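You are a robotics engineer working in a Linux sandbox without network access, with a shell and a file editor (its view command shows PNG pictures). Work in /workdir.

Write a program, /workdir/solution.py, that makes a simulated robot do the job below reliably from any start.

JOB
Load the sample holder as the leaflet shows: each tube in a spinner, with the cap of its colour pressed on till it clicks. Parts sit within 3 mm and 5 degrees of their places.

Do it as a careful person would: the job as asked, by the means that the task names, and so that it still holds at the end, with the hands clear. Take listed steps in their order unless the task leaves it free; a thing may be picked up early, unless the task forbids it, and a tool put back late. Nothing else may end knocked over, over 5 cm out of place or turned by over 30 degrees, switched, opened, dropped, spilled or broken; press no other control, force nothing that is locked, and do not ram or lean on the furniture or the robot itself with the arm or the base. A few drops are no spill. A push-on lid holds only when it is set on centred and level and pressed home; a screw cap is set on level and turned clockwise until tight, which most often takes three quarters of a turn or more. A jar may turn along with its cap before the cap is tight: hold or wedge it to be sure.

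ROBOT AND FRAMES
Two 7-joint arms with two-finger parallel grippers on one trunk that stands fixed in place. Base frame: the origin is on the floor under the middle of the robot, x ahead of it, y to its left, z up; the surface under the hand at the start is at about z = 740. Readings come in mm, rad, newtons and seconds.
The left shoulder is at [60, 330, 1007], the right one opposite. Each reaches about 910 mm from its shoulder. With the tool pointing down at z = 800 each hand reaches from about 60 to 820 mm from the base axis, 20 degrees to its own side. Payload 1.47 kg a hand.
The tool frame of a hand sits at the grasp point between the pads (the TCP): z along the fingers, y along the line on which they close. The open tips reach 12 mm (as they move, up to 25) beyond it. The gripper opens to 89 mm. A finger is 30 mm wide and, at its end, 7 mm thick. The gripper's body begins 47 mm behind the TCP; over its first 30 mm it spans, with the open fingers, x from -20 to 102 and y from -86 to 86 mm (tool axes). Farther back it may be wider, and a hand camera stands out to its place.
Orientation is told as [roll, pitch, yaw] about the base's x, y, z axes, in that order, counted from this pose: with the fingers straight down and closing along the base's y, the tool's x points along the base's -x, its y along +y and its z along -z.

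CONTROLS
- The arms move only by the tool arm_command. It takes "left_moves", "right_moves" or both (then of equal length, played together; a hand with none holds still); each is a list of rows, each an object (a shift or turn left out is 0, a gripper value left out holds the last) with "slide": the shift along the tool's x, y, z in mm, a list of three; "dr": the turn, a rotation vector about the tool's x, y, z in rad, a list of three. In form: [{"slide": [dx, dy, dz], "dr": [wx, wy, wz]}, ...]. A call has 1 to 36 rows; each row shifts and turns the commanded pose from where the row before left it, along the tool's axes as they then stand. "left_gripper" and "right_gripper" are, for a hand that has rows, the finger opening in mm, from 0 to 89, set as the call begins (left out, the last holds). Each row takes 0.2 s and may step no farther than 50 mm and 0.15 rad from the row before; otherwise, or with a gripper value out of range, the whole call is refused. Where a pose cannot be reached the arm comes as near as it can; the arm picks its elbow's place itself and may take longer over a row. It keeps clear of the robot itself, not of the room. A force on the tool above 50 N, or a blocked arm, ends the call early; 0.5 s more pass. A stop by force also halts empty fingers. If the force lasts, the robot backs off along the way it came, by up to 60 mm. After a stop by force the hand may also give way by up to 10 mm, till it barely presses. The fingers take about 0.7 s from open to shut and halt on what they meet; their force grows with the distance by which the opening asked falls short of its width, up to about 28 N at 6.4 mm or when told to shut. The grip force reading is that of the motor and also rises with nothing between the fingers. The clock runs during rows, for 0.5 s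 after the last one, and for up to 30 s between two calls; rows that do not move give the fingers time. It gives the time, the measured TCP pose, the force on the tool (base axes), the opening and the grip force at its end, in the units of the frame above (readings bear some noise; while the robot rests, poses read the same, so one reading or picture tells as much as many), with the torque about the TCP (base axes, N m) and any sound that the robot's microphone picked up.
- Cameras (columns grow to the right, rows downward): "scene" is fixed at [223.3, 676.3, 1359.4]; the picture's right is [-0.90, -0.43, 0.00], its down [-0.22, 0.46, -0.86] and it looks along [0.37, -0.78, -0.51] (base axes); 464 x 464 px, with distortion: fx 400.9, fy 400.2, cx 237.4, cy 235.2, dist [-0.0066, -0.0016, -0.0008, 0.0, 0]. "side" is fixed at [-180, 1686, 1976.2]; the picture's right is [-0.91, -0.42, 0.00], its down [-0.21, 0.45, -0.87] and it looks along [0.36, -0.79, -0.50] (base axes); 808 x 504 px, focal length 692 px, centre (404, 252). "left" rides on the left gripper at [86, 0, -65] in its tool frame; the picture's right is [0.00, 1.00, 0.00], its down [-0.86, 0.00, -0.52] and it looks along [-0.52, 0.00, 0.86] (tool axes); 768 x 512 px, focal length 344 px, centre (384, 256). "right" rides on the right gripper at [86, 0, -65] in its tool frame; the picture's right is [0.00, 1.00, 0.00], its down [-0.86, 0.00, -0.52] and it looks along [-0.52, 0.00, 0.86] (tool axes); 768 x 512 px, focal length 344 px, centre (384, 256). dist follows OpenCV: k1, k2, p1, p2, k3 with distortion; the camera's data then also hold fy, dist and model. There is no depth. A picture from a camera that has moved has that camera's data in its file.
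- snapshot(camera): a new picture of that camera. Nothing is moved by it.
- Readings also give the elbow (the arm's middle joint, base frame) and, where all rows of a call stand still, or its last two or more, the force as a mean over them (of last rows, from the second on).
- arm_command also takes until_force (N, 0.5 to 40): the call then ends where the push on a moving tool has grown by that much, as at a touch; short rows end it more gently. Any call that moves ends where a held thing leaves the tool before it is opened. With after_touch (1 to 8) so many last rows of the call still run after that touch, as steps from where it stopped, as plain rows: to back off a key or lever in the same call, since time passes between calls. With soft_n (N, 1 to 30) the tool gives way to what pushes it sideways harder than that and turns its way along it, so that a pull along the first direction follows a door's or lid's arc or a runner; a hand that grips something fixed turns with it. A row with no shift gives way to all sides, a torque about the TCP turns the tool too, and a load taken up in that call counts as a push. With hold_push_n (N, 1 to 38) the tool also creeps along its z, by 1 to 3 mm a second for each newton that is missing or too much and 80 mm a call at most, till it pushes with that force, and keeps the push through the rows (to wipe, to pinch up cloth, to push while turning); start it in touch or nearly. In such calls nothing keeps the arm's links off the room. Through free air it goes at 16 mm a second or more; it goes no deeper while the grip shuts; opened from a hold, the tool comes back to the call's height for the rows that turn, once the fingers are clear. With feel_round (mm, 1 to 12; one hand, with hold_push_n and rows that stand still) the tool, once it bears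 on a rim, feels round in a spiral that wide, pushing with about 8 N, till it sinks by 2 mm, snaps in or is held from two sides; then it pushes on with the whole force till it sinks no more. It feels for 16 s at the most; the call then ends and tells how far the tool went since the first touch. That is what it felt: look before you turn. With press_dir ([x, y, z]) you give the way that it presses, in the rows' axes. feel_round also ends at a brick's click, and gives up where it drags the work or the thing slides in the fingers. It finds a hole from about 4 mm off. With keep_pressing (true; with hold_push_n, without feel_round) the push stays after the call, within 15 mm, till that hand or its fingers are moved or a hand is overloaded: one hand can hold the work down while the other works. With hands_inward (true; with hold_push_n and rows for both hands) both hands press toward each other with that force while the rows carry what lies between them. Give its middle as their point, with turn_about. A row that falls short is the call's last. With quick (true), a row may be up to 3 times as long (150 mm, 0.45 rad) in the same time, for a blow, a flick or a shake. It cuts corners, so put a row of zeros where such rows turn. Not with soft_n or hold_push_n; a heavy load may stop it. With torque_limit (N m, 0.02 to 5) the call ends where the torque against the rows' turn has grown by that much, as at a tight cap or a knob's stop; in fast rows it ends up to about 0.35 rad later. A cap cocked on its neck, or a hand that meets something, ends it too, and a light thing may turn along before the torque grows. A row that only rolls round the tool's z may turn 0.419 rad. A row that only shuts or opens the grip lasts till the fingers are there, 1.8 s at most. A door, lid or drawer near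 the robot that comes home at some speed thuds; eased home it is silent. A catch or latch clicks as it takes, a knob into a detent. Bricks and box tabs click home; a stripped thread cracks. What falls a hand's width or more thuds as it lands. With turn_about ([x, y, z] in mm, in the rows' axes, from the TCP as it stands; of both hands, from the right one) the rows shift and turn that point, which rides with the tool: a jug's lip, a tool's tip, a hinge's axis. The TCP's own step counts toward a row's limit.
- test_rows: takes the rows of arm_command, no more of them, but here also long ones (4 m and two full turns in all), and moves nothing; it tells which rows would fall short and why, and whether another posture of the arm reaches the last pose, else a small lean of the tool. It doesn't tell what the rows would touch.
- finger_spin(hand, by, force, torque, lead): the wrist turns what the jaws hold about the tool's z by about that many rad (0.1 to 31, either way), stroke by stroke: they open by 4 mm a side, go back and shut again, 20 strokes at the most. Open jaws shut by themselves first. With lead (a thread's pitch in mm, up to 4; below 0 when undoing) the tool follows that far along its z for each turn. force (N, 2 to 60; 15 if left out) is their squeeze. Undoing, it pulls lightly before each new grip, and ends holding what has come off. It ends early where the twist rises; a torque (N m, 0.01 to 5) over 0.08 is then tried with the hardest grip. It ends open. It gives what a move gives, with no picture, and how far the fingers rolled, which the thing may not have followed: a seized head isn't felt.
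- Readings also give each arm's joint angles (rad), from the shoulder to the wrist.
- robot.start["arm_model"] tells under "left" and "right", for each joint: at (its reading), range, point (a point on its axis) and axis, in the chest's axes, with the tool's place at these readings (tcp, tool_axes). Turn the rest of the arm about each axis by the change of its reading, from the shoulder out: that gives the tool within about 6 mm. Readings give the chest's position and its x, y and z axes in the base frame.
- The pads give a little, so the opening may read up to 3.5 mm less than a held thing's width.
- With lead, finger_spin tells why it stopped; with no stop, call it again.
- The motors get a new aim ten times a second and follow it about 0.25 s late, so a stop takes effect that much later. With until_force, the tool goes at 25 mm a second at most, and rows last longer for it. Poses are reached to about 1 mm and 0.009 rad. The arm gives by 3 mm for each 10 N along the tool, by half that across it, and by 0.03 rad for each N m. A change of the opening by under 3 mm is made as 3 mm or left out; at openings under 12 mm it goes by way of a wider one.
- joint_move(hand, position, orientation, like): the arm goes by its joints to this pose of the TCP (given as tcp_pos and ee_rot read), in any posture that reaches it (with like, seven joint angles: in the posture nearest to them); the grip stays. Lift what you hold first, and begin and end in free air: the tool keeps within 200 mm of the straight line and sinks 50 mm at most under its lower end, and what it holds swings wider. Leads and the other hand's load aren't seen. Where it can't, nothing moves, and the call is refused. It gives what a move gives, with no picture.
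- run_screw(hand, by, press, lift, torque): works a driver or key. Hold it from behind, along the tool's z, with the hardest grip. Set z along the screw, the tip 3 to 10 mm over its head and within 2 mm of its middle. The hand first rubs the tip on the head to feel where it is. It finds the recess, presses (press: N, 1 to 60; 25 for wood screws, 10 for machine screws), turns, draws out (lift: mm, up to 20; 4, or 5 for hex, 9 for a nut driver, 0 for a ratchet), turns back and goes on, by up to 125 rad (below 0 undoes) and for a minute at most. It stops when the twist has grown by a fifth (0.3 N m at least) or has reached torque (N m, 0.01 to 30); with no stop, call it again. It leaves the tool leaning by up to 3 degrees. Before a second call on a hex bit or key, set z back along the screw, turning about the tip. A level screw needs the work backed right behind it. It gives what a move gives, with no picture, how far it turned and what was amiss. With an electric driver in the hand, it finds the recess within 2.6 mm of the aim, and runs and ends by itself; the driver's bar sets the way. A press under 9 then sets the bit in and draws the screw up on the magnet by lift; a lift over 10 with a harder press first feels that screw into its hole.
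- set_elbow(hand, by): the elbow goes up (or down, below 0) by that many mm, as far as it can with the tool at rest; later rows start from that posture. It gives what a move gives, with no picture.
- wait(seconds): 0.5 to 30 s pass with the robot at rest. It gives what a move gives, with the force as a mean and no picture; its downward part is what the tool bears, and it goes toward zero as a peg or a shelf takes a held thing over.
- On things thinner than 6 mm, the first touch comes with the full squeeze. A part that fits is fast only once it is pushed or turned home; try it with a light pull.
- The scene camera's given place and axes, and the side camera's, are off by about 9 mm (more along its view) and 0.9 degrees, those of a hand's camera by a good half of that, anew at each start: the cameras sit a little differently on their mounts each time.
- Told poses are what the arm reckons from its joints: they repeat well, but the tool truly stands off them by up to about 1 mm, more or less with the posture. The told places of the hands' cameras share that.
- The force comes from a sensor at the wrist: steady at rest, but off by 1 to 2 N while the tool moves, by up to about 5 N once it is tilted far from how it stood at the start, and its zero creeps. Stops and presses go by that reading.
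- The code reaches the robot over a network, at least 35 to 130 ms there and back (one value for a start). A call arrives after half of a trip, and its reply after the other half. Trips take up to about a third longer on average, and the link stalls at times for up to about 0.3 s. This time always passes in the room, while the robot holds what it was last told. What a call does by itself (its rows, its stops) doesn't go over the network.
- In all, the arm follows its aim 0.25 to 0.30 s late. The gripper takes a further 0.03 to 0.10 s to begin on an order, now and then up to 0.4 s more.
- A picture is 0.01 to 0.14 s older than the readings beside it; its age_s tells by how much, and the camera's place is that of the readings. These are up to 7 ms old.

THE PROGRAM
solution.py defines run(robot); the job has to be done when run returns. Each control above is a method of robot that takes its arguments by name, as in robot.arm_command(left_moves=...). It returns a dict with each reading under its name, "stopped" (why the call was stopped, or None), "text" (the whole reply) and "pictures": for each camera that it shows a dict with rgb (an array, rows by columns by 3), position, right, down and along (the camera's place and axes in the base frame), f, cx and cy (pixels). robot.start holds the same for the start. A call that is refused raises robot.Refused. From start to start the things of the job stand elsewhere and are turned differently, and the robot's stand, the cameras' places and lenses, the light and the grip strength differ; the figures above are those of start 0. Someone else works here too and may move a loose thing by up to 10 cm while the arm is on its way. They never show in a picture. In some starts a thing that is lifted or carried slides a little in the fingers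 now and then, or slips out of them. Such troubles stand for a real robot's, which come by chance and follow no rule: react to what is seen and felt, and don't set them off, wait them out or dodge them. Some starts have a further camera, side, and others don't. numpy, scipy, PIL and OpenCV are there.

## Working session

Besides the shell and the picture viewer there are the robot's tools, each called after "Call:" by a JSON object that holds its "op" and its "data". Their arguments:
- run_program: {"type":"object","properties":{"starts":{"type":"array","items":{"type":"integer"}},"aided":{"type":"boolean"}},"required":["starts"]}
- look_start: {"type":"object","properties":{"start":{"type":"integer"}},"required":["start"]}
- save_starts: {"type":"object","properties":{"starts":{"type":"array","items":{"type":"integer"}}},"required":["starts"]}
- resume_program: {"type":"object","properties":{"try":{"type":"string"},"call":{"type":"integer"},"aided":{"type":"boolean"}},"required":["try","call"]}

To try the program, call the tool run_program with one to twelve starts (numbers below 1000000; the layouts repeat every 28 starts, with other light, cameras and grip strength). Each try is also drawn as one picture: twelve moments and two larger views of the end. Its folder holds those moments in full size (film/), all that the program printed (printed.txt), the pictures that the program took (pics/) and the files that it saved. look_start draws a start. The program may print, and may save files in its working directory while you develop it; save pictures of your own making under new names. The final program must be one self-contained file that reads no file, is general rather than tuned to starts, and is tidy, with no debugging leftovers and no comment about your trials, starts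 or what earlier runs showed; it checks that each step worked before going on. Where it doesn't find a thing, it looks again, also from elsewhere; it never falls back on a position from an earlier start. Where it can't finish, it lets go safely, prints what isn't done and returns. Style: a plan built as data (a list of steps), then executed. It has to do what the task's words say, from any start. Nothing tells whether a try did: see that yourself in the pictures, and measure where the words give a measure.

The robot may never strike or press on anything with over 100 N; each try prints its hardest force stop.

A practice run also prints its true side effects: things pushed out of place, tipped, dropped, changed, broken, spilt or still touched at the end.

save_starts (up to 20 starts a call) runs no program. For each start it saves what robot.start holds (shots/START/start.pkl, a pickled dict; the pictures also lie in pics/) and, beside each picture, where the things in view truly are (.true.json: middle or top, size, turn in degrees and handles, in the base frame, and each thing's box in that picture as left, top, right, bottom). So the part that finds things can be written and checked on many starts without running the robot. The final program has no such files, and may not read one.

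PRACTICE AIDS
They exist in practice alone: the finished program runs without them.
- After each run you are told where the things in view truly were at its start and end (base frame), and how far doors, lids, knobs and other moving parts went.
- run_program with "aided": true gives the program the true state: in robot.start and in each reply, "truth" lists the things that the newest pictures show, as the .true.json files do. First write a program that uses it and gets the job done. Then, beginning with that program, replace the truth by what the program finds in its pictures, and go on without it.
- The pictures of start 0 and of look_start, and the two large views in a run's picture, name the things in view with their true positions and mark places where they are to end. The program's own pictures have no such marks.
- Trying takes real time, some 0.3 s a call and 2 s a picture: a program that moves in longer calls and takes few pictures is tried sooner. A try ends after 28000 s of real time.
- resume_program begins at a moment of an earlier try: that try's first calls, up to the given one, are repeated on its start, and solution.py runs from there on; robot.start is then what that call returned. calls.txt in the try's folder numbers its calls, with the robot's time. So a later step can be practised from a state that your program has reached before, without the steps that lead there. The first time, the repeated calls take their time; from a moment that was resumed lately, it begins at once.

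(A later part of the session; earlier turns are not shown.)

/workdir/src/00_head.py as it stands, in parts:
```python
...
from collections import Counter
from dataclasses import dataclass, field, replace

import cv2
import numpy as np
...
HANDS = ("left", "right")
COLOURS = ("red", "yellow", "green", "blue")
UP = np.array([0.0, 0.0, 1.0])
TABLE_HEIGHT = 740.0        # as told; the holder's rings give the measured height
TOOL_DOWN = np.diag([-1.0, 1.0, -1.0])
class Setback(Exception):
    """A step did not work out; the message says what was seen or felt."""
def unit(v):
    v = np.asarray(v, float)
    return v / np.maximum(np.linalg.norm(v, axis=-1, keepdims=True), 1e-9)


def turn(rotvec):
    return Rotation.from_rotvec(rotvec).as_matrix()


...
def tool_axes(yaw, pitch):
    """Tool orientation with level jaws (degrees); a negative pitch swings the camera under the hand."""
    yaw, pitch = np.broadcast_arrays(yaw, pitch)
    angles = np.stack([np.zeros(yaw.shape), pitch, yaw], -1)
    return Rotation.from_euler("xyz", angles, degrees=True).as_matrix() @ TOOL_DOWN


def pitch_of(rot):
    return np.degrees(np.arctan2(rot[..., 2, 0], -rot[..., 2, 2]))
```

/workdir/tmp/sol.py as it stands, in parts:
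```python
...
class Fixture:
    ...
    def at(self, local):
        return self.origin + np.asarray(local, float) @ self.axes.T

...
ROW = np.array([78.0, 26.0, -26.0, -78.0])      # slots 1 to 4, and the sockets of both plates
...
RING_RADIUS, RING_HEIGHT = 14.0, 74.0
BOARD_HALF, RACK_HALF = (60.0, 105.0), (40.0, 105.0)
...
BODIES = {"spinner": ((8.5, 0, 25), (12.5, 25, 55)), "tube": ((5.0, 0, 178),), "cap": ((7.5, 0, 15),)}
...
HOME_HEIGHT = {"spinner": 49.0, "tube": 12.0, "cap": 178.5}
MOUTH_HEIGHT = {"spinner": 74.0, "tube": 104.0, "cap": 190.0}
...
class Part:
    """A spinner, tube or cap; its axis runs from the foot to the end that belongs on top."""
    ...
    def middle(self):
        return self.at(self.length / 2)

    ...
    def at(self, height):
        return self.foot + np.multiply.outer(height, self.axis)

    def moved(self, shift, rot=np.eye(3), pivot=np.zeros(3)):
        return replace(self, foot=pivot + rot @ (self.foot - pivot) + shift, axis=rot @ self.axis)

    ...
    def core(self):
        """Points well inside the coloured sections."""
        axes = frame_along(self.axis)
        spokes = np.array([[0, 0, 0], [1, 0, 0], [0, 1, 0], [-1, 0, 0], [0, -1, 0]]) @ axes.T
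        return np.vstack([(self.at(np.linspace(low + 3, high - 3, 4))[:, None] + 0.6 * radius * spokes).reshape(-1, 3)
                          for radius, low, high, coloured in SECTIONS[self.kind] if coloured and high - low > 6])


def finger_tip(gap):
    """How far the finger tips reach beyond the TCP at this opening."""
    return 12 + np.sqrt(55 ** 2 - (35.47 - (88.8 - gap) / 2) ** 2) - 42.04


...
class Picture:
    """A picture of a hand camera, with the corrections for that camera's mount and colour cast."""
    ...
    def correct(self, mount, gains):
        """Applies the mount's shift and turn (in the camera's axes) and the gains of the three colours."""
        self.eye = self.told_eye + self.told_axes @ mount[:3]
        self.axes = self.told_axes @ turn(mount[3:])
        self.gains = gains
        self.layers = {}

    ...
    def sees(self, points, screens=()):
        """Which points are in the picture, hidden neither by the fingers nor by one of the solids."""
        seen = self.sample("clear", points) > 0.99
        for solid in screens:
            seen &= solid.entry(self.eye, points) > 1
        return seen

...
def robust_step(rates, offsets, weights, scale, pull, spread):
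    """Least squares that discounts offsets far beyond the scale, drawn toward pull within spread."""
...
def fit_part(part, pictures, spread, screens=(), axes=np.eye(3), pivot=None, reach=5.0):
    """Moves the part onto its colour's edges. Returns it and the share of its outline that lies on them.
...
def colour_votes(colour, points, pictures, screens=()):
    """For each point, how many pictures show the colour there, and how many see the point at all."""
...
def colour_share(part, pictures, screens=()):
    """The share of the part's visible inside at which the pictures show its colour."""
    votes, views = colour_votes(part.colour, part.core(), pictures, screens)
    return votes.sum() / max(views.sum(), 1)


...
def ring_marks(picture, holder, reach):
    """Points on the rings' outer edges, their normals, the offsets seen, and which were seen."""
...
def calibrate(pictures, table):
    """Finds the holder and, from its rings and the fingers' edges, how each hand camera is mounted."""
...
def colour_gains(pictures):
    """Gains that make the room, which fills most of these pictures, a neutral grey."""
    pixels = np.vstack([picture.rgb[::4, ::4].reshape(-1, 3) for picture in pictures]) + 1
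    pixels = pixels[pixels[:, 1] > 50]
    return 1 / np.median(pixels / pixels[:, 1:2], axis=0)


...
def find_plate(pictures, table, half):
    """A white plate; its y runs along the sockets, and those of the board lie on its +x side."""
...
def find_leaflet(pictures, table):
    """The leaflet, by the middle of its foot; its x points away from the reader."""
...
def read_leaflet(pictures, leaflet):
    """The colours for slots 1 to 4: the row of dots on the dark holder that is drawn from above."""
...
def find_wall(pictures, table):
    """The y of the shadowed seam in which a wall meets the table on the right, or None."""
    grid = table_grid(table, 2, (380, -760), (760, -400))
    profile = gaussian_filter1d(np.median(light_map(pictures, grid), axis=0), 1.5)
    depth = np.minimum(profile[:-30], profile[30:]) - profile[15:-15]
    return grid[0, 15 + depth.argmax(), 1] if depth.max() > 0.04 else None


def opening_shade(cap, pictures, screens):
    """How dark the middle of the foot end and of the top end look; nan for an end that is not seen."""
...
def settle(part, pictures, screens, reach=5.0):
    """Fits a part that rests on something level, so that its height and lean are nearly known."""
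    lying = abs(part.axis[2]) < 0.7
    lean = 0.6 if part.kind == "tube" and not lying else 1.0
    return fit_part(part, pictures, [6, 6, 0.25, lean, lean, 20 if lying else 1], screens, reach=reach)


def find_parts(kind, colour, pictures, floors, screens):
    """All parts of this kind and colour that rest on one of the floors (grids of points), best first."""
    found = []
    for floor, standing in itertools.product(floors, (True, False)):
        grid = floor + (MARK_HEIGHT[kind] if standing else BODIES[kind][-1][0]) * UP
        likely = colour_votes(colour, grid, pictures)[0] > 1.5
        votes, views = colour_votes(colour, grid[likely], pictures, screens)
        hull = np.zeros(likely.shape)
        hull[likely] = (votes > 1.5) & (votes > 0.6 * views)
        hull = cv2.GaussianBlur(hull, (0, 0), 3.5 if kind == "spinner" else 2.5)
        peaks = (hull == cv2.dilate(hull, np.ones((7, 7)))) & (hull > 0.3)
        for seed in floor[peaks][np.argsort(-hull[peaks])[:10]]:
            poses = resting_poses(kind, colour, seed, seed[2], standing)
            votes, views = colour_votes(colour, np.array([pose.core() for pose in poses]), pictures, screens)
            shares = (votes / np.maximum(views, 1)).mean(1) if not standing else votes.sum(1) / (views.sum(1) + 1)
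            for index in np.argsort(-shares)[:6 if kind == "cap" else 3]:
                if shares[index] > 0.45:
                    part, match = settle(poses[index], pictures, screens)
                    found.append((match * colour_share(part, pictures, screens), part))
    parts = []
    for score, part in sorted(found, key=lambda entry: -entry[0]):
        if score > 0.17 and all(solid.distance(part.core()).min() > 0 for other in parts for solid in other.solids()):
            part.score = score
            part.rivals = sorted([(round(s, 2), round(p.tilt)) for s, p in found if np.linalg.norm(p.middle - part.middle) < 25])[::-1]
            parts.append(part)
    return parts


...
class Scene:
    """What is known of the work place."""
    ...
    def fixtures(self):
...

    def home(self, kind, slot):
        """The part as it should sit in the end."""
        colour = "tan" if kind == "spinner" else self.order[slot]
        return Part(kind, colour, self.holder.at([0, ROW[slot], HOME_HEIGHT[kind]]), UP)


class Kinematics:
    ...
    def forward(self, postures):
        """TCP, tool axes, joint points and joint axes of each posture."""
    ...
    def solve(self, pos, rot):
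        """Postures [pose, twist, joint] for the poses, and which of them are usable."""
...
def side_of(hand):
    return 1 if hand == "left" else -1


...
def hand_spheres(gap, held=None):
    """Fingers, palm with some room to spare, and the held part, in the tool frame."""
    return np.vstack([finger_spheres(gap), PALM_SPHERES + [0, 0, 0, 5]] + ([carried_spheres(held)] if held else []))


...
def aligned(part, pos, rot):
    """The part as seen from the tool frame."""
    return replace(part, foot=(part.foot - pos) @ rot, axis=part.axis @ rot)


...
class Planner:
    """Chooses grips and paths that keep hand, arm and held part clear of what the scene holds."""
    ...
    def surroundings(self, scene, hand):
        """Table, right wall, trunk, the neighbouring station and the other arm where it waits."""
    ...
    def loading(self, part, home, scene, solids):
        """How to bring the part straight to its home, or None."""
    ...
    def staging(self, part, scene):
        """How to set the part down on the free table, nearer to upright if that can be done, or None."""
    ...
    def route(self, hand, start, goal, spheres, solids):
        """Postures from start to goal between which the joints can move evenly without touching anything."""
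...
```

```bash
cd /workdir && cat > src/28_watch.py <<'E'
def held_part(part, picture, spread):
    """Fits a part between the fingers, where it can only slide or swing in the plane of the pads."""
    across = picture.tool[:, 1]
    ahead = unit(np.cross(across, UP))
    axes = np.column_stack([ahead, across, np.cross(ahead, across)])
    pads = picture.tcp + (finger_tip(picture.gap) - 12) * picture.tool[:, 2]
    pivot = part.at(np.clip((pads - part.foot) @ part.axis, 0, part.length))
    return fit_part(part, [picture], spread, axes=axes, pivot=pivot)


def seated_part(home, pictures, screens):
    """The part in this slot, however far it has gone down, or None."""
    rises = np.arange(0, MOUTH_HEIGHT[home.kind] - HOME_HEIGHT[home.kind], 3)
    likeliest = max((home.moved(rise * UP) for rise in rises), key=lambda part: colour_share(part, pictures, screens))
    fits = [fit_part(guess, pictures, [1, 1, 4, 1, 1, 1], screens) for guess in (home, likeliest)]
    part, match = max(fits, key=lambda fit: fit[1])
    return part if match * colour_share(part, pictures, screens) > 0.15 else None


def ring_middle(picture, holder, slot, screens):
    """The middle of this slot's ring as one close picture shows it."""
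    for reach in (3.0, 1.5):
        points, normals, offsets, seen = ring_marks(picture, holder, reach)
        weights = (seen & picture.sees(points, screens)) * np.where(np.arange(len(points)) // 16 == slot, 2.0, 0.3)
        shift = robust_step(normals[:, :2], offsets, weights, 0.4, np.zeros(2), np.full(2, 1.5))
        holder = replace(holder, origin=holder.origin + np.append(shift, 0))
    return holder.at([0, ROW[slot], RING_HEIGHT])


def right_way_up(cap, pictures, screens):
    """The cap with its foot at the end that looks dark, which is the open one."""
    foot, top = np.nan_to_num(opening_shade(cap, pictures, screens), nan=0.85)
    return cap if top >= foot else replace(cap, foot=cap.at(cap.length), axis=-cap.axis)


def has_gone(part, picture, screens):
    """Whether the picture has a good view of the part's place and does not show it there."""
    votes, views = colour_votes(part.colour, part.core(), [picture], screens)
    return views.mean() > 0.7 and votes.sum() < 0.1 * views.sum()


def read_parts(scene, pictures):
    """Fills the scene with the parts that sit in the holder and those that lie about."""
    scene.loaded, scene.loose = {}, []
    for slot, kind in itertools.product(SLOTS, KINDS):
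        if kind == "spinner" or (KINDS[KINDS.index(kind) - 1], slot) in scene.loaded:
            if part := seated_part(scene.home(kind, slot), pictures, scene.solids()):
                scene.loaded[kind, slot] = part
    floors = scene.floors()
    for kind in ("tube", "spinner", "cap"):
        wanted = Counter(scene.home(kind, slot).colour for slot in scene.empty_slots(kind))
        for colour, count in wanted.items():
            screens = scene.solids()
            for part in find_parts(kind, colour, pictures, floors, screens)[:count]:
                scene.loose.append(right_way_up(part, pictures, screens) if kind == "cap" else part)


E
cat > src/50_arms.py <<'E'
class Arm:
    """One arm with its gripper and its camera."""

    def __init__(self, robot, hand, planner):
        self.robot, self.hand, self.planner = robot, hand, planner
        self.mount, self.gains = np.zeros(6), np.ones(3)
        self.held = None            # the part between the fingers, in the tool frame
        self.way_out = None         # where the hand goes first when it has to leave
        self.snaps = 0
        self.note(robot.start)

    def note(self, reply):
        self.pos = np.array(reply[f"{self.hand}_tcp_pos"], float)
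        self.rot = Rotation.from_euler("xyz", reply[f"{self.hand}_ee_rot"]).as_matrix() @ TOOL_DOWN
        self.posture = np.array(reply[f"{self.hand}_joint angles"], float)
        self.gap = reply[f"{self.hand}_finger_gap"]
        self.force = np.array(reply[f"{self.hand}_ft_force"], float)
        self.snaps += any(sound in str(reply.get("heard")) for sound in ("snap", "click"))

    @property
    def carried(self):
        """The held part in the base frame."""
        return self.held.moved(self.pos, self.rot)

    def call(self, control, **arguments):
        """Returns why the call was stopped, if it was."""
        try:
            reply = control(**arguments)
        except self.robot.Refused as refusal:
            raise Setback(f"a move of the {self.hand} arm was refused: {refusal}") from refusal
        self.note(reply)
        if self.held and self.gap < 2 * BODIES[self.held.kind][0][0] - 4:
            lost, self.held = self.held, None
            raise Setback(f"the {lost} slipped out of the fingers")
        return reply["stopped"]

    def play(self, rows, **options):
        return self.call(self.robot.arm_command, **{f"{self.hand}_moves": rows}, **options)

    def rows(self, shift, step, rotvec=np.zeros(3)):
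        """Rows for a straight, even shift and turn, both given in base axes."""
        count = int(np.clip(np.ceil(max(np.linalg.norm(shift) / step, np.linalg.norm(rotvec) / 0.1)), 1, 36))
        axes = [turn(rotvec * k / count) @ self.rot for k in range(count)]
        return [{"slide": (shift @ rot / count).tolist(), "dr": (rotvec @ rot / count).tolist()} for rot in axes]

    def move(self, shift, rotvec=np.zeros(3)):
        """A straight move through free air."""
        if stopped := self.play(self.rows(shift, 20, rotvec)):
            raise Setback(stopped)

    def feel(self, shift, force, step=4.0):
        """A straight move that ends at a touch. Returns whether there was one."""
        return bool(self.play(self.rows(shift, step), until_force=force))

    def search_hole(self, force):
        """Presses down and circles until what is held sinks into its hole."""
        self.play(15 * [{}], hold_push_n=force, feel_round=3, press_dir=(-UP @ self.rot).tolist())

    def set_gap(self, gap):
        self.play(5 * [{}], **{f"{self.hand}_gripper": float(gap)})

    def swing(self, pos, rot, posture):
        angles = Rotation.from_matrix(rot @ TOOL_DOWN).as_euler("xyz")
        if stopped := self.call(self.robot.joint_move, hand=self.hand, position=np.asarray(pos, float).tolist(),
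                                orientation=angles.tolist(), like=posture.tolist()):
            raise Setback(stopped)

    def travel(self, stop, scene, without=()):
        """Goes round what the scene holds to the pose that hovers over the stop."""
        if np.abs(stop.posture - self.posture).max() < 0.03:
            return
        solids = scene.solids(without) + self.planner.surroundings(scene, self.hand)
        corners = self.planner.route(self.hand, self.posture, stop.posture, hand_spheres(self.gap, self.held), solids)
        postures = np.vstack([np.linspace(a, b, int(np.abs(b - a)[:6].max() / 0.9) + 2)[1:]
                              for a, b in itertools.pairwise(corners)])
        for pos, rot, posture in zip(*self.planner.kinematics[self.hand].forward(postures)[:2], postures[:-1]):
            self.swing(pos, rot, posture)
        self.swing(stop.pos + stop.lift, stop.rot, stop.posture)

    def steer(self, foot):
        """Brings the held part's foot to this point, making up for the play in the joints."""
        self.move(foot - self.carried.foot)
        for _ in range(3):
            error = foot - self.carried.foot
            if np.hypot(*error[:2]) < 0.35:
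                break
            self.move(0.7 * error * [1, 1, 0])

    def let_go(self, gap):
        self.held = None
        self.set_gap(gap)
        self.back_out()

    def back_out(self):
        if self.way_out is not None:
            target, self.way_out = self.way_out, None
            self.move(target - self.pos)

    def look(self):
        shot = self.robot.snapshot(camera=self.hand)["pictures"][self.hand]
        picture = Picture(shot, self.hand, self.pos, self.rot, self.gap)
        picture.correct(self.mount, self.gains)
        return picture


E
cat > src/60_job.py <<'E'
# Poses of the left hand from which the table is surveyed: x, y, height over the table, yaw, pitch.
VIEWS = ((430, 200, 300, 10, 0), (510, 70, 270, 0, -5), (570, 30, 290, 90, 0), (500, 200, 300, 180, 30),
         (640, 250, 300, 180, 32), (660, 50, 300, 180, 38), (580, 170, 290, 270, 0), (450, 220, 310, 150, 10))
FULL_GAP = 88.8
EASY, AWKWARD = 2.5, 7.0        # costs of a carry
TOUCH = 4.0                     # newtons
PRESSES = (16, 24, 32)


class Job:
    """The actions of which the plan is made, and what they share."""

    def __init__(self, robot):
        self.planner = Planner(robot.start)
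        self.arms = {hand: Arm(robot, hand, self.planner) for hand in HANDS}
        self.scene = None
        self.nearest_wall = robot.start["right_elbow"][1] - 120
        self.scene_holds = False    # nothing unexpected has happened since the last survey
        self.untouched = False      # no part has been handled since the last survey
        self.cleared = set()
        self.pressed = set()
        self.surveys = 0

    # Looking

    def tour(self, arm):
        """Pictures of the table from all sides; each tour stands a little elsewhere."""
        side, kinematics, pictures = side_of(arm.hand), self.planner.kinematics[arm.hand], []
        offset = (0, -25, 15)[self.surveys % 3] * np.array([1, -1, 0])
        arm.set_gap(FULL_GAP)
        for x, y, height, yaw, pitch in VIEWS:
            pos, rot = np.array([x, side * y, TABLE_HEIGHT + height]) + offset, tool_axes(side * yaw, pitch)
            arm.swing(pos, rot, kinematics.solve(pos, rot)[0][0, 0])
            pictures.append(arm.look())
        parked = self.planner.parked[arm.hand]
        arm.swing(parked.pos, parked.rot, parked.posture)
        return pictures

    def survey(self):
        self.park()
        pictures = self.tour(self.arms["right"]) + self.tour(self.arms["left"])
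        self.surveys += 1
        if self.scene is None:
            mounts, holder = calibrate(pictures, TABLE_HEIGHT)
            for hand, arm in self.arms.items():
                own = [picture for picture in pictures if picture.hand == hand]
                arm.mount, arm.gains = mounts[hand], colour_gains(own)
                for picture in own:
                    picture.correct(arm.mount, arm.gains)
            if abs(holder.origin[2] - TABLE_HEIGHT) < 5:
                holder.origin[2] = TABLE_HEIGHT
            table = holder.origin[2]
            self.scene = Scene(table, holder, wall=find_wall(pictures, table) or self.nearest_wall)
        scene = self.scene
        scene.board = find_plate(pictures, scene.table, BOARD_HALF) or scene.board
        scene.rack = find_plate(pictures, scene.table, RACK_HALF) or scene.rack
        if not scene.order:
            scene.leaflet = find_leaflet(pictures, scene.table)
            scene.order = scene.leaflet and read_leaflet(pictures, scene.leaflet)
            if not scene.order:
                raise Setback("the leaflet could not be read")
        read_parts(scene, pictures)
        self.scene_holds = self.untouched = True

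    def park(self, but=None):
        for hand, arm in self.arms.items():
            parked = self.planner.parked[hand]
            if hand != but and self.scene:
                arm.travel(parked, self.scene)
            elif hand != but:
                arm.swing(parked.pos, parked.rot, parked.posture)

    # Taking and leaving a part

    def take(self, part, carry):
        """Checks from above that the part is still there, grips it and lifts it."""
        arm, scene, pick = self.arms[carry.hand], self.scene, carry.pick
        self.park(but=carry.hand)
        arm.set_gap(carry.width + Planner.PLAY)
        arm.travel(pick, scene)
        picture = arm.look()
        seen, match = settle(part, [picture], scene.solids(without=[part]))
        shift = (seen.middle - part.middle) * [1, 1, 0]
        if match < 0.2 or np.linalg.norm(shift) > 5:
            raise Setback(f"the {part} is no longer where it was")
        for other in scene.loose:
            if np.linalg.norm(other.middle - part.middle) < 170 and has_gone(other, picture, scene.solids(without=[other])):
                raise Setback(f"the {other} is no longer where it was")
        self.untouched = False
        goal = pick.pos + shift
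        arm.move(goal + pick.lift - arm.pos)
        arm.way_out = goal + pick.lift
        if arm.feel(goal - arm.pos, TOUCH):
            if np.linalg.norm(goal - arm.pos) > 4:
                raise Setback(f"the fingers met something on the way to the {part}")
            arm.move(1.5 * UP)
        arm.set_gap(0)
        if abs(arm.gap - carry.width + 0.5) > 2.5:
            raise Setback(f"the fingers shut to {arm.gap:.0f} mm, not on the {part}")
        centred = seen.moved(-((seen.middle - arm.pos) @ arm.rot[:, 1]) * arm.rot[:, 1])
        arm.held = aligned(held_part(centred, arm.look(), [2, 0.5, 0.25, 0.5, 1, 0.5])[0], arm.pos, arm.rot)
        scene.loose.remove(part)
        arm.back_out()
        return arm

    def regard(self, arm):
        """A picture of the held part, which may have slid on the way."""
        picture = arm.look()
        part, match = held_part(arm.carried, picture, [0.7, 0.5, 2, 0.5, 1.5, 0.5])
        arm.held = aligned(part, arm.pos, arm.rot)
        return picture

    def set_down(self, arm, carry):
        """Leaves the held part as the carry's result."""
        arm.travel(carry.place, self.scene)
        self.regard(arm)
        arm.way_out = arm.pos
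        fall = arm.carried.middle[2] - carry.result.middle[2]
        if not arm.feel(-(fall - 8) * UP, TOUCH):
            arm.feel(-8 * UP, TOUCH, step=1.5)
        result = arm.carried
        arm.let_go(carry.width + Planner.PLAY)
        return result

    def stage(self, part, carry):
        """Moves a part to the free table and sees how it came to rest."""
        arm = self.take(part, carry)
        result = self.set_down(arm, carry)
        picture, screens = arm.look(), self.scene.solids()
        if result.tilt < 30:
            upright = Part(part.kind, part.colour, np.append(result.foot[:2], self.scene.table), UP)
            seen, match = settle(upright, [picture], screens)
            if match > 0.5 and (part.kind != "cap" or right_way_up(seen, [picture], screens) is seen):
                self.scene.loose.append(seen)
                return
        self.scene_holds = False

    # Putting a part into its slot

    def aim(self, arm, slot):
        """Brings the held part upright just over the opening that takes it; returns that opening's middle."""
        scene, kind = self.scene, arm.held.kind
        picture = self.regard(arm)
        if kind == "spinner":
            mouth = ring_middle(picture, scene.holder, slot, scene.solids() + arm.carried.solids())
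        else:
            base = scene.loaded[KINDS[KINDS.index(kind) - 1], slot]
            base = base.moved((scene.home(base.kind, slot).foot - base.foot) * UP)
            screens = scene.solids(without=[scene.loaded[base.kind, slot]]) + arm.carried.solids()
            base, _ = fit_part(base, [picture], [1.5, 1.5, 0.1, 0.4, 0.4, 0.4], screens)
            mouth = base.at(base.length)
        rotvec = np.cross(arm.carried.axis, UP)
        if np.linalg.norm(rotvec) > 0.008:
            arm.move(mouth + 12 * UP - arm.carried.moved(0, turn(rotvec), arm.pos).foot, rotvec)
        arm.steer(mouth + 4 * UP)
        return mouth

    def enter(self, arm, mouth):
        """Lowers the held part into the opening; where it meets the rim, it tries again a little aside."""
        ahead, across = unit(np.cross(arm.rot[:, 1], UP)), arm.rot[:, 1]
        for along, aside in ((0, 0), (2, 0), (-2, 0), (0, 1.7), (0, -1.7), (4, 0), (-4, 0)):
            if along or aside:
                arm.move(5 * UP)
                arm.steer(mouth + 4 * UP + along * ahead + aside * across)
            touched = arm.feel((mouth[2] - 9 - arm.carried.foot[2]) * UP, TOUCH, step=1.5)
            if touched and arm.held.kind == "spinner":
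                arm.search_hole(8)
            if arm.carried.foot[2] < mouth[2] - 5:
                return True
        return False

    def sink(self, arm, home):
        """Lowers a spinner or tube that has entered until it rests."""
        touched = arm.carried.foot[2] > home.foot[2] + 6 and arm.feel((home.foot[2] + 5 - arm.carried.foot[2]) * UP, TOUCH + 1)
        if not touched:
            arm.feel((home.foot[2] - 5 - arm.carried.foot[2]) * UP, TOUCH, step=1.5)
        if arm.carried.foot[2] > home.foot[2] + 3:
            arm.search_hole(8)

    def click(self, arm):
        """Presses down, harder each time, until a cap snaps. Returns whether it did."""
        for force in PRESSES:
            snaps = arm.snaps
            arm.feel(-(force + 4) * UP, force, step=1.5)
            if arm.snaps > snaps:
                return True
        return False

    def insert(self, part, slot, carry):
        scene, home = self.scene, self.scene.home(part.kind, slot)
        arm = self.take(part, carry)
        arm.travel(carry.place, scene)
        arm.way_out = arm.pos
        snaps = arm.snaps
        if not self.enter(arm, self.aim(arm, slot)):
            raise Setback(f"the {part} did not go into slot {slot + 1}")
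        if part.kind != "cap":
            self.sink(arm, home)
        elif arm.snaps > snaps or self.click(arm):
            self.pressed.add(slot)
        arm.way_out = arm.pos + carry.place.lift
        arm.let_go(carry.width + Planner.PLAY)
        seated = seated_part(home, [arm.look()], scene.solids())
        if not seated:
            raise Setback(f"the {part} is not seen in slot {slot + 1}")
        scene.loaded[part.kind, slot] = seated

    def is_home(self, kind, slot):
        part = self.scene.loaded.get((kind, slot))
        return bool(part and part.foot[2] < self.scene.home(kind, slot).foot[2] + 2.5
                    and (kind != "cap" or slot in self.pressed))

    # The steps

    def load(self, kind):
        """Loads the part of this kind that is easiest to get at; where there is none, makes one so."""
        scene, options = self.scene, []
        for slot in SLOTS:
            if (kind, slot) in scene.loaded and not self.is_home(kind, slot):
                raise Setback(f"{kind} {slot} not home")
        for part in sorted((part for part in scene.loose if part.kind == kind), key=lambda part: part.foot[0]):
            slot = scene.slot_for(part)
            if carry := self.planner.loading(part, scene.home(kind, slot), scene, scene.solids(without=[part])):
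                options.append((carry.cost, part, slot, carry))
                if carry.cost < EASY:
                    break
        if options:
            return self.insert(*min(options, key=lambda option: option[0])[1:])
        stagings = [(part, carry) for part in scene.loose if part.kind == kind and (carry := self.planner.staging(part, scene))]
        if not stagings:
            raise Setback(f"no {kind} that the hands can reach is in view")
        self.stage(*min(stagings, key=lambda staging: staging[1].cost))

    def is_hemmed_in(self, part):
        """Whether the part will be hard to load once the holder is as full as it will then be."""
        scene, slot = self.scene, self.scene.slot_for(part)
        homes = [scene.home(kind, other) for kind in KINDS[:KINDS.index(part.kind) + 1] for other in SLOTS
                 if (kind, other) != (part.kind, slot)]
        solids = scene.fixtures() + [solid for home in homes for solid in home.solids()]
        carry = self.planner.loading(part, scene.home(part.kind, slot), scene, solids)
        return not carry or carry.cost > AWKWARD

    def bring_out(self, kind):
        """Before parts of this kind fill the holder, moves one part that they would make hard to reach."""
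        later = ("spinner", "cap") if kind == "spinner" else ("cap",)
        stagings = [(part, carry) for part in self.scene.loose if part.kind in later and self.is_hemmed_in(part)
                    and (carry := self.planner.staging(part, self.scene))]
        part, carry = min(stagings, key=lambda staging: staging[1].cost, default=(None, None))
        if carry and (kind == "tube" or carry.cost < 2 * AWKWARD):
            self.stage(part, carry)
        else:
            self.cleared.add(kind)

    def recover(self):
        """Gets the hands empty and out from between the things."""
        self.scene_holds = False
        for arm in self.arms.values():
            if not arm.held and arm.way_out is not None:
                arm.set_gap(max(arm.gap, 20) + 5)
            arm.back_out()


@dataclass(frozen=True)
class Step:
    """The action is repeated, up to tries times, for as long as the goal is not met."""

    title: str
    action: partial
    goal: partial
    tries: int


def build_plan(job):
    def has_loaded(kind, count):
        return sum(job.is_home(kind, slot) for slot in SLOTS) >= count

    plan = [Step("find the holder, the leaflet and the parts", job.survey, lambda: job.scene_holds, 25)]
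    for kind in KINDS:
        if kind != "cap":
            plan.append(Step(f"bring out what the {kind}s would hem in", partial(job.bring_out, kind),
                             partial(job.cleared.__contains__, kind), 12))
        plan += [Step(f"load {kind} {count} of {len(SLOTS)}", partial(job.load, kind), partial(has_loaded, kind, count), 8)
                 for count in range(1, len(SLOTS) + 1)]
    return plan + [Step("check the loaded holder", job.survey, lambda: job.untouched, 4)]


def run(robot):
    job = Job(robot)
    plan, tries = build_plan(job), Counter()
    while (step := next((step for step in plan if not step.goal()), None)) and tries[step] < step.tries:
        tries[step] += 1
        try:
            step.action()
        except Setback as setback:
            print(f"{step.title}: {setback}")
            job.recover()
    job.park()
    print("done" if step is None else f"not done: {step.title}")
E
python3 - <<'E'
import re
p='/workdir/src/00_head.py'; s=open(p).read()
s=s.replace("from dataclasses import dataclass, field, replace\n","from dataclasses import dataclass, field, replace\nfrom functools import partial\n")
s=s.replace('COLOURS = (','KINDS = ("spinner", "tube", "cap")      # in the order in which they are loaded\nSLOTS = range(4)\nCOLOURS = (')
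open(p,'w').write(s)
p='/workdir/src/24_find.py'; s=open(p).read()
s=re.sub(r"            part.score = score\n.*\n","",s)
open(p,'w').write(s)
p='/workdir/src/26_scene.py'; s=open(p).read()
s=s.replace('''    def home(self, kind, slot):''','''    def empty_slots(self, kind):
        return [slot for slot in SLOTS if (kind, slot) not in self.loaded]

    def slot_for(self, part):
        return self.empty_slots("spinner")[0] if part.kind == "spinner" else self.order.index(part.colour)

    def home(self, kind, slot):''')
open(p,'w').write(s)
E
cat > dev/log.py <<'E'


# ---- development only ----
import pickle, time, sys, traceback
np.set_printoptions(precision=2, suppress=True, linewidth=200)
_LOG = []
class _Rec:
    def __init__(s, r): s.r = r; s.start = r.start; s.Refused = r.Refused; s.n = 0
    def __getattr__(s, name):
        def f(**a):
            s.n += 1
            try: r = getattr(s.r, name)(**a)
            except s.r.Refused as e:
                _LOG.append((name, a, str(e))); raise
            q = dict(r)
            q['pictures'] = {k: dict(v, rgb=cv2.imencode('.png', v['rgb'])[1]) for k, v in r.get('pictures', {}).items()}
            _LOG.append((name, a, q))
            if name == 'snapshot': _TR[:] = r.get('truth') or []
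            _N[0] = s.n
            if r.get('heard') or (r.get('stopped') and 'force on the tool changed' not in r['stopped']): _p('   !', name, r.get('heard'), r.get('stopped'))
            return r
        return f
_TR = []; _N = [0]; _OUT = []
def _p(*a): _OUT.append(f'{_N[0]:4d} ' + ' '.join(str(x) for x in a))
def _true(part):
    nm = {'spinner': 'spinner', 'tube': part.colour + ' sample tube', 'cap': part.colour + ' cap'}[part.kind]
    T = [t for t in _TR if t['name'] == nm]
    if not T: return ''
    t = min(T, key=lambda t: np.linalg.norm(part.middle - t['centre']))
    return f"err {(part.middle - t['centre']).round(1)} tt {t['tilt']}"
_yaw = lambda R: np.degrees(np.arctan2(-R[0, 1], R[1, 1]))
def _show(c): return f'{c.hand[0]} {c.cost:.1f} w{c.width:.0f} y{_yaw(c.pick.rot):.0f} p{pitch_of(c.pick.rot):.0f} -> y{_yaw(c.place.rot):.0f} p{pitch_of(c.place.rot):.0f}'
def _wrap(owner, name, before=None, after=None):
    f = getattr(owner, name) if owner else globals()[name]
    def g(*a, **k):
        if before: before(*a, **k)
        r = f(*a, **k)
        if after: after(r, *a, **k)
        return r
    if owner: setattr(owner, name, g)
    else: globals()[name] = g
_wrap(Job, 'take', lambda j, p, c: _p('TAKE', p, p.middle.round(), f't{p.tilt:.0f}', _show(c)))
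_wrap(Job, 'stage', lambda j, p, c: _p('STAGE to', c.result.middle.round(), f't{c.result.tilt:.0f}'))
_wrap(Job, 'survey', None, lambda r, j: _p('SURVEY loaded', [(k[0][0] + str(k[1]), round(p.foot[2] - j.scene.home(*k).foot[2], 1)) for k, p in j.scene.loaded.items()], 'loose', [f'{p.colour[0]}{p.kind[0]}{p.middle[0]:.0f},{p.middle[1]:.0f}' + (f't{p.tilt:.0f}' if p.tilt > 5 else '') for p in j.scene.loose]))
_wrap(Job, 'aim', None, lambda r, j, a, s: _p('  aim', s, r - j.scene.holder.at([0, ROW[s], MOUTH_HEIGHT[a.held.kind]]), 'foot', a.carried.foot - r, f't{a.carried.tilt:.1f}'))
_wrap(None, 'held_part', None, lambda r, p, pic, sp: _p('  held', r[0].middle - p.middle, f'dt{np.degrees(np.linalg.norm(r[0].axis - p.axis)):.1f} t{r[0].tilt:.1f} m{r[1]:.2f}', _true(r[0])))
_wrap(None, 'settle', None, lambda r, p, pics, *a, **k: len(pics) == 1 and _p('  settle', r[0].middle - p.middle, f'm{r[1]:.2f}', _true(r[0])))
_wrap(None, 'seated_part', None, lambda r, h, pics, sc: len(pics) == 1 and _p('  seated', r and (r.foot - h.foot, round(r.tilt, 1), _true(r))))
def _st(a): return (f'foot z {a.carried.foot[2] - 740 - HOME_HEIGHT[a.held.kind]:.1f}' if a.held else f'pos {a.pos}') + f' F {a.force} gap {a.gap}'
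_wrap(Arm, 'feel', None, lambda r, a, s, f, step=4: _p(f'  feel {np.linalg.norm(s):.0f} {f}N', r, _st(a)))
_wrap(Arm, 'search_hole', None, lambda r, a, f: _p('  search', _st(a)))
_wrap(Planner, 'route', None, lambda r, *a: len(r) > 2 and _p('  route', len(r)))
_print = print
def print(*a): _p('PRINT', *a); _print(_N[0], *a)
_run = run
def run(robot):
    t = time.process_time()
    try: _run(_Rec(robot))
    except Exception: _p(traceback.format_exc()); _print(traceback.format_exc()[-600:])
    finally:
        _print('calls', _N[0], 'cpu', round(time.process_time() - t))
        if not hasattr(robot, 'replay'):
            open('log.txt', 'w').write('\n'.join(_OUT) + '\n')
            pickle.dump((robot.start, _LOG), open('rec.pkl', 'wb'))
E
cat > build.sh <<'E'
#!/bin/bash
# ./build.sh -> solution.py with dev logging; ./build.sh final -> clean
cd /workdir; cat src/*.py > tmp/sol.py
if [ "$1" = final ]; then cp tmp/sol.py solution.py; else cat tmp/sol.py dev/log.py > solution.py; fi
cat tmp/sol.py dev/log.py > tmp/soldev.py; python3 -c "import ast;ast.parse(open('solution.py').read())"
E
./build.sh && python3 -c "import solution"
```

```text
(no output)
```

Call:
{"op": "run_program", "data": {"starts": [1], "aided": true}}

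```text
start 1: the program ran to its end; ended at 936 s after 497 calls; force stops 0; side effects: none; picture: runs/012_start1/film.png
truly, at the start (base frame, mm): spinner middle [782.0, -319.0, 767.0], turned 171.0 degrees; spinner middle [625.0, 104.0, 767.0], turned -125.0 degrees; spinner middle [600.0, -289.0, 767.0], turned -136.0 degrees; spinner middle [562.0, -160.0, 767.0], turned -31.0 degrees; red sample tube middle [655.0, 206.0, 841.0], turned -107.0 degrees; yellow sample tube middle [556.0, 236.0, 841.0], turned -107.0 degrees; blue sample tube middle [705.0, 191.0, 841.0], turned -107.0 degrees; green sample tube middle [605.0, 221.0, 841.0], turned -107.0 degrees; red cap middle [509.0, -176.0, 747.0], turned 18.0 degrees; yellow cap middle [536.0, -328.0, 747.0], turned 122.0 degrees; blue cap middle [600.0, -67.0, 747.0], turned -165.0 degrees; green cap middle [618.0, -218.0, 759.0], turned -56.0 degrees; tube holder middle [630.0, 213.0, 766.0], turned -107.0 degrees; spinner board middle [680.0, -213.0, 757.0], turned -87.0 degrees
truly, at the end (base frame, mm): spinner middle [695.0, -88.0, 816.0], turned -180.0 degrees; spinner middle [695.0, -36.0, 816.0], turned -137.0 degrees; spinner middle [695.0, 16.0, 816.0], turned 103.0 degrees; spinner middle [695.0, 68.0, 816.0], turned -17.0 degrees; red sample tube middle [695.0, 68.0, 841.0], turned -122.0 degrees; yellow sample tube middle [695.0, 17.0, 841.0], turned 43.0 degrees; blue sample tube middle [355.0, 361.0, 745.0], turned -60.0 degrees; green sample tube middle [695.0, -88.0, 841.0], turned -107.0 degrees; red cap middle [509.0, -176.0, 747.0], turned 18.0 degrees; yellow cap middle [536.0, -328.0, 747.0], turned 122.0 degrees; blue cap middle [600.0, -67.0, 747.0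], turned -165.0 degrees; green cap middle [618.0, -218.0, 759.0], turned -56.0 degrees; thumb nut middle [590.0, 460.0, 767.0], turned -90.0 degrees
206 load tube 4 of 4: a move of the left arm was refused: it found no way there; nothing moved
245 load tube 4 of 4: no tube that the hands can reach is in view
281 load tube 4 of 4: no tube that the hands can reach is in view
317 load tube 4 of 4: no tube that the hands can reach is in view
353 load tube 4 of 4: no tube that the hands can reach is in view
389 load tube 4 of 4: no tube that the hands can reach is in view
425 load tube 4 of 4: no tube that the hands can reach is in view
461 load tube 4 of 4: no tube that the hands can reach is in view
497 not done: load tube 4 of 4
calls 497 cpu 213
```

```bash
cd /workdir && head -110 runs/012_start1/log.txt | cut -c1-230
```

```text
head: cannot open 'runs/012_start1/log.txt' for reading: No such file or directory
```

View /workdir/runs/012_start1/film.png

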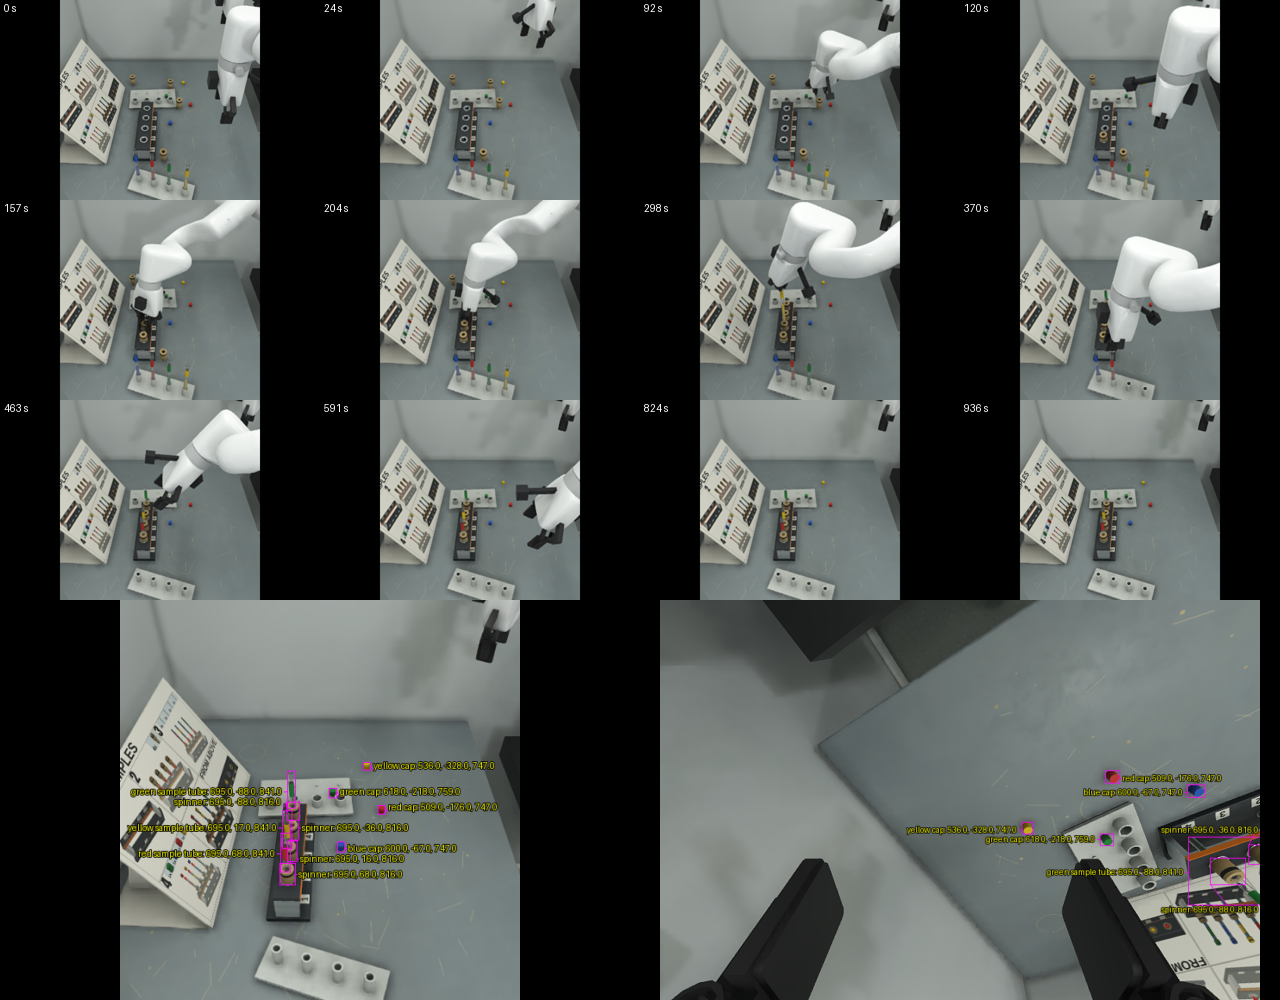

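```bash
cd /workdir && sed -i "s/if not hasattr(robot, 'replay'):/if type(robot).__name__ != 'Replay':/" dev/log.py && sed -i "s/_LOG.append((name, a, str(e))); raise/_LOG.append((name, a, str(e))); _p('   REFUSED', name, a); raise/" dev/log.py && python3 - <<'E'
p='/workdir/src/60_job.py'; s=open(p).read()
s=s.replace('''            job.recover()
''','''            job.recover()
            if "refused" in str(setback): return
''')
open(p,'w').write(s)
E
./build.sh
```

```text
(no output)
```

Call:
{"op": "run_program", "data": {"starts": [1], "aided": true}}

```text
start 1: the program ran to its end; ended at 430 s after 207 calls; force stops 0; side effects: nmr blue is still touched; picture: runs/013_start1/film.png
truly, at the start (base frame, mm): spinner middle [782.0, -319.0, 767.0], turned 171.0 degrees; spinner middle [625.0, 104.0, 767.0], turned -125.0 degrees; spinner middle [600.0, -289.0, 767.0], turned -136.0 degrees; spinner middle [562.0, -160.0, 767.0], turned -31.0 degrees; red sample tube middle [655.0, 206.0, 841.0], turned -107.0 degrees; yellow sample tube middle [556.0, 236.0, 841.0], turned -107.0 degrees; blue sample tube middle [705.0, 191.0, 841.0], turned -107.0 degrees; green sample tube middle [605.0, 221.0, 841.0], turned -107.0 degrees; red cap middle [509.0, -176.0, 747.0], turned 18.0 degrees; yellow cap middle [536.0, -328.0, 747.0], turned 122.0 degrees; blue cap middle [600.0, -67.0, 747.0], turned -165.0 degrees; green cap middle [618.0, -218.0, 759.0], turned -56.0 degrees; tube holder middle [630.0, 213.0, 766.0], turned -107.0 degrees; spinner board middle [680.0, -213.0, 757.0], turned -87.0 degrees
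truly, at the end (base frame, mm): spinner middle [695.0, -88.0, 816.0], turned 180.0 degrees; spinner middle [695.0, -35.0, 816.0], turned -138.0 degrees; spinner middle [695.0, 16.0, 816.0], turned 103.0 degrees; spinner middle [695.0, 69.0, 816.0], turned -15.0 degrees; red sample tube middle [695.0, 69.0, 841.0], turned -123.0 degrees; yellow sample tube middle [695.0, 16.0, 841.0], turned 43.0 degrees; blue sample tube middle [704.0, 191.0, 900.0], turned -107.0 degrees; green sample tube middle [695.0, -88.0, 841.0], turned -107.0 degrees; red cap middle [509.0, -176.0, 747.0], turned 18.0 degrees; yellow cap middle [536.0, -328.0, 747.0], turned 122.0 degrees; blue cap middle [600.0, -67.0, 747.0], turned -165.0 degrees; green cap middle [618.0, -218.0, 759.0], turned -56.0 degrees; tube holder middle [630.0, 213.0, 766.0], turned -107.0 degrees; pressure gauge middle [735.0, 460.0, 790.0], turned -90.0 degrees; thumb nut middle [655.0, 460.0, 767.0], turned -90.0 degrees; thumb nut middle [590.0, 460.0, 767.0], turned -90.0 degrees
206 load tube 4 of 4: a move of the left arm was refused: it found no way there; nothing moved
calls 206 cpu 55
```

```bash
cd /workdir; cat runs/013_start1/log.txt | cut -c1-250
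```

```text
  38 SURVEY loaded [] loose ['rt654,206', 'yt555,237', 'bt704,191', 'gt605,221', 'ts600,-288', 'ts561,-159', 'ts781,-318', 'ts624,105', 'rc508,-175', 'yc535,-327', 'bc599,-66', 'gc617,-217']
  38 TAKE spinner [ 561. -159.  767.] t0 l 0.2 w25 y-75 p-15 -> y-60 p-15
  42   settle [ 0.48 -0.39 -0.1 ] m0.92 err [-0.9  0.6  0.4] tt 0
  44   feel 61 4.0N False pos [ 560.4 -156.3  798.2] F [0.2 0.  0. ] gap 32.9
  46   held [-0.21 -0.04 -0.08] dt0.7 t2.3 m0.82 err [ 0.2  0.6 -0.7] tt 0
  47   route 3
  50   held [ 0.65  0.48 -0.7 ] dt0.5 t1.6 m0.80 err [-0.2 -0.4 -1.1] tt 0
  53   aim 0 [0.05 1.15 0.  ] foot [-0.06 -0.14  4.41] t0.2
  54   feel 13 4.0N False foot z 16.4 F [ 2.3 -1.6  0.5] gap 23.9
  55   feel 11 5.0N False foot z 5.0 F [ 3.1 -2.   0.7] gap 23.9
  56   feel 10 4.0N True foot z -0.6 F [ 1.1 -0.9  1. ] gap 23.9
  59   seated (array([ 0.06, -0.09, -1.13]), np.float64(0.1), 'err [-0.8  0.7 -0.6] tt 0')
  59 TAKE spinner [ 600. -288.  767.] t0 r 0.4 w25 y-180 p-15 -> y60 p-15
  59   route 3
  66   settle [ 0.01 -0.28 -0.06] m0.86 err [-0.5  0.8  0. ] tt 0
  68   feel 60 4.0N False pos [ 601.9 -288.3  799.3] F [-0.3 -0.3  0.2] gap 32.9
  70   held [-0.8   0.58 -0.18] dt0.8 t0.9 m0.85 err [-1.3  0.2 -1.2] tt 0
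  71   route 3
  74   held [-1.3   1.09 -1.92] dt0.7 t1.4 m0.83 err [-0.1  2.  -1.5] tt 0
  79   aim 1 [-0.6  -0.84  0.  ] foot [-0.19  0.79  3.44] t0.5
  80   feel 12 4.0N False foot z 16.7 F [1.8 1.5 0.2] gap 23.9
  81   feel 12 5.0N True foot z 4.0 F [ 0.5  1.  -0.1] gap 23.9
  82   search foot z -2.7 F [6.2 2.5 7.1] gap 23.9
  85   seated (array([-0.15,  0.48, -0.73]), np.float64(0.0), 'err [-1.   1.3 -0.2] tt 0')
  85 TAKE spinner [624. 105. 767.] t0 r 0.2 w25 y15 p-15 -> y-0 p-15
  86   route 3
  89   settle [-0.12  0.1  -0.09] m0.93 err [-1.   0.9  0.4] tt 0
  91   feel 60 4.0N False pos [621.6 104.4 799.1] F [-0.4  0.5 -0.1] gap 33.1
  93   held [ 0.66  1.   -0.12] dt0.6 t2.0 m0.80 err [-0.4  1.1 -0.7] tt 0
  94   route 4
  98   held [ 0.24  0.29 -0.93] dt0.3 t1.9 m0.77 err [ 0.3  1.3 -0.9] tt 0
 100   aim 2 [-0.59  0.33  0.  ] foot [ 0.12 -0.07  3.74] t0.2
 101   feel 13 4.0N True foot z 21.2 F [ 1.7  0.7 -0.2] gap 24.4
 102   search foot z -1.3 F [-3.  -6.   8.9] gap 24.4
 103   feel 4 4.0N True foot z -1.2 F [-0.2 -0.4  1.3] gap 24.4
 106   seated (array([ 0.6 ,  0.57, -0.65]), np.float64(0.3), 'err [-0.4  0.4 -0.2] tt 0')
 106 TAKE spinner [ 781. -318.  767.] t1 r 0.2 w25 y30 p-15 -> y45 p-15
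 109   settle [ 0.16  0.19 -0.06] m0.91 err [-0.5  1.3  0.2] tt 0
 111   feel 60 4.0N False pos [ 778.5 -318.7  798.3] F [-0.4  0.3  0.1] gap 33.6
 113   held [ 0.23  1.3  -0.15] dt0.4 t1.7 m0.81 err [ 0.4  1.2 -1. ] tt 1
 114   route 3
 117   held [-0.16  0.44 -0.99] dt0.3 t1.1 m0.77 err [ 0.5  1.8 -0.7] tt 1
 120   aim 3 [-0.67 -0.33  0.  ] foot [-0.28  0.01  3.16] t0.2
 121   feel 12 4.0N True foot z 18.8 F [ 0.9  1.3 -0.6] gap 24.4
 122   search foot z -1.8 F [ 5.2 -1.6  7.5] gap 24.4
 123   feel 3 4.0N True foot z -1.8 F [0.1 0.7 0.7] gap 24.4
 126   seated (array([-0.04,  0.09, -0.39]), np.float64(0.2), 'err [-1.   0.9  0.1] tt 0')
 126 TAKE yellow tube [555. 237. 841.] t0 l 0.6 w10 y165 p-25 -> y-45 p-25
 132   settle [ 0.12 -0.1  -0.01] m0.96 err [-0.9  0.4 -0.1] tt 0
 134   feel 61 4.0N False pos [558.6 234.9 935. ] F [ 0.1 -0.2  0.5] gap 18.4
 136   held [ 0.89 -1.71 -0.04] dt0.5 t0.5 m0.24 err [ 0.8 -1.8 -0.1] tt 0
 137   route 3
 141   held [-0.7  -2.   -0.55] dt0.9 t0.9 m0.89 err [-0.6 -0.4 -0.8] tt 1
 143   aim 1 [-0.2  -0.18  0.  ] foot [-0.09 -0.08  4.97] t0.3
 144   feel 14 4.0N False foot z 82.5 F [ 0.4 -0.2 -0.5] gap 9.9
 145   feel 77 5.0N False foot z 4.6 F [-0.5 -0.3 -0.4] gap 9.9
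 146   feel 10 4.0N True foot z -0.8 F [ 0.2 -0.2  0.2] gap 9.9
 149   seated (array([-0.13,  0.24,  0.44]), np.float64(0.2), 'err [-1.   0.8  0.4] tt 0')
 149 TAKE green tube [605. 221. 841.] t0 r 0.9 w10 y75 p-35 -> y75 p-35
 155   settle [ 0.28  1.31 -0.02] m0.96 err [-0.2  1.4 -0.2] tt 0
 157   feel 60 4.0N False pos [603.9 217.3 935.8] F [-1.  -0.1 -0.1] gap 17.7
 159   held [-1.2  -0.27 -0.09] dt0.2 t0.2 m0.82 err [-1.   1.  -0.3] tt 0
 160   route 3
 163   held [0.37 0.25 0.04] dt0.2 t0.3 m0.91 err [-0.7  2.1  0. ] tt 0
 167   aim 3 [-0.21  0.05 -0.  ] foot [-0.66 -0.57  4.65] t0.3
 168   feel 14 4.0N False foot z 83.3 F [-1.  -0.1 -0.2] gap 9.9
 169   feel 78 5.0N False foot z 5.5 F [-0.9  0.1  0. ] gap 9.9
 170   feel 11 4.0N True foot z 0.1 F [-0.6  0.   0.6] gap 9.9
 173   seated (array([-0.2 ,  0.03,  1.24]), np.float64(0.1), 'err [-1.   0.7  1.2] tt 0')
 173 TAKE red tube [654. 206. 841.] t0 l 0.3 w10 y15 p-15 -> y0 p-15
 179   settle [-0.12 -0.08 -0.01] m0.90 err [-0.7  0.1 -0.3] tt 0
 181   feel 61 4.0N False pos [652.6 206.6 934.4] F [ 0.2  0.  -0.5] gap 17.7
 183   held [-0.2  -0.52 -0.04] dt0.4 t0.3 m0.74 err [-1.1  0.5 -0.4] tt 0
 184   route 3
 187   held [ 0.41 -0.28 -1.09] dt0.3 t0.6 m0.69 err [-0.   0.4 -0.6] tt 0
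 192   aim 0 [-0.62 -0.12  0.  ] foot [-0.7   0.7   4.41] t0.1
 193   feel 13 4.0N False foot z 82.9 F [ 0.5 -0.1 -0.5] gap 9.9
 194   feel 78 5.0N False foot z 4.5 F [ 0.3 -1.3 -0.7] gap 9.9
 195   feel 10 4.0N True foot z -1.5 F [ 0.6 -0.6  0.5] gap 9.9
 198   seated (array([0.06, 0.38, 0.07]), np.float64(0.1), 'err [-0.7  0.3  0.1] tt 0')
 198 TAKE blue tube [704. 191. 841.] t0 l 0.7 w10 y-30 p-25 -> y-15 p-25
 201   settle [-0.04  0.02 -0.  ] m0.95 err [-1.1 -0.1 -0.4] tt 0
 203   feel 59 4.0N False pos [701.6 192.7 936. ] F [ 0.3 -0.2 -0.3] gap 17.7
 205   held [-0.34 -0.41 -0.03] dt0.3 t0.3 m0.73 err [-1.1  0.1 -0.5] tt 0
 206   route 3
 206    REFUSED joint_move {'hand': 'left', 'position': [631.4264573044668, 4.145992778117673, 1162.8251921468225], 'orientation': [2.7755575615628914e-17, -0.43838003508138623, -0.26179938779914935], 'like': [0.30702928995077716, 0.3619107183184269,
 206 PRINT load tube 4 of 4: a move of the left arm was refused: it found no way there; nothing moved
```

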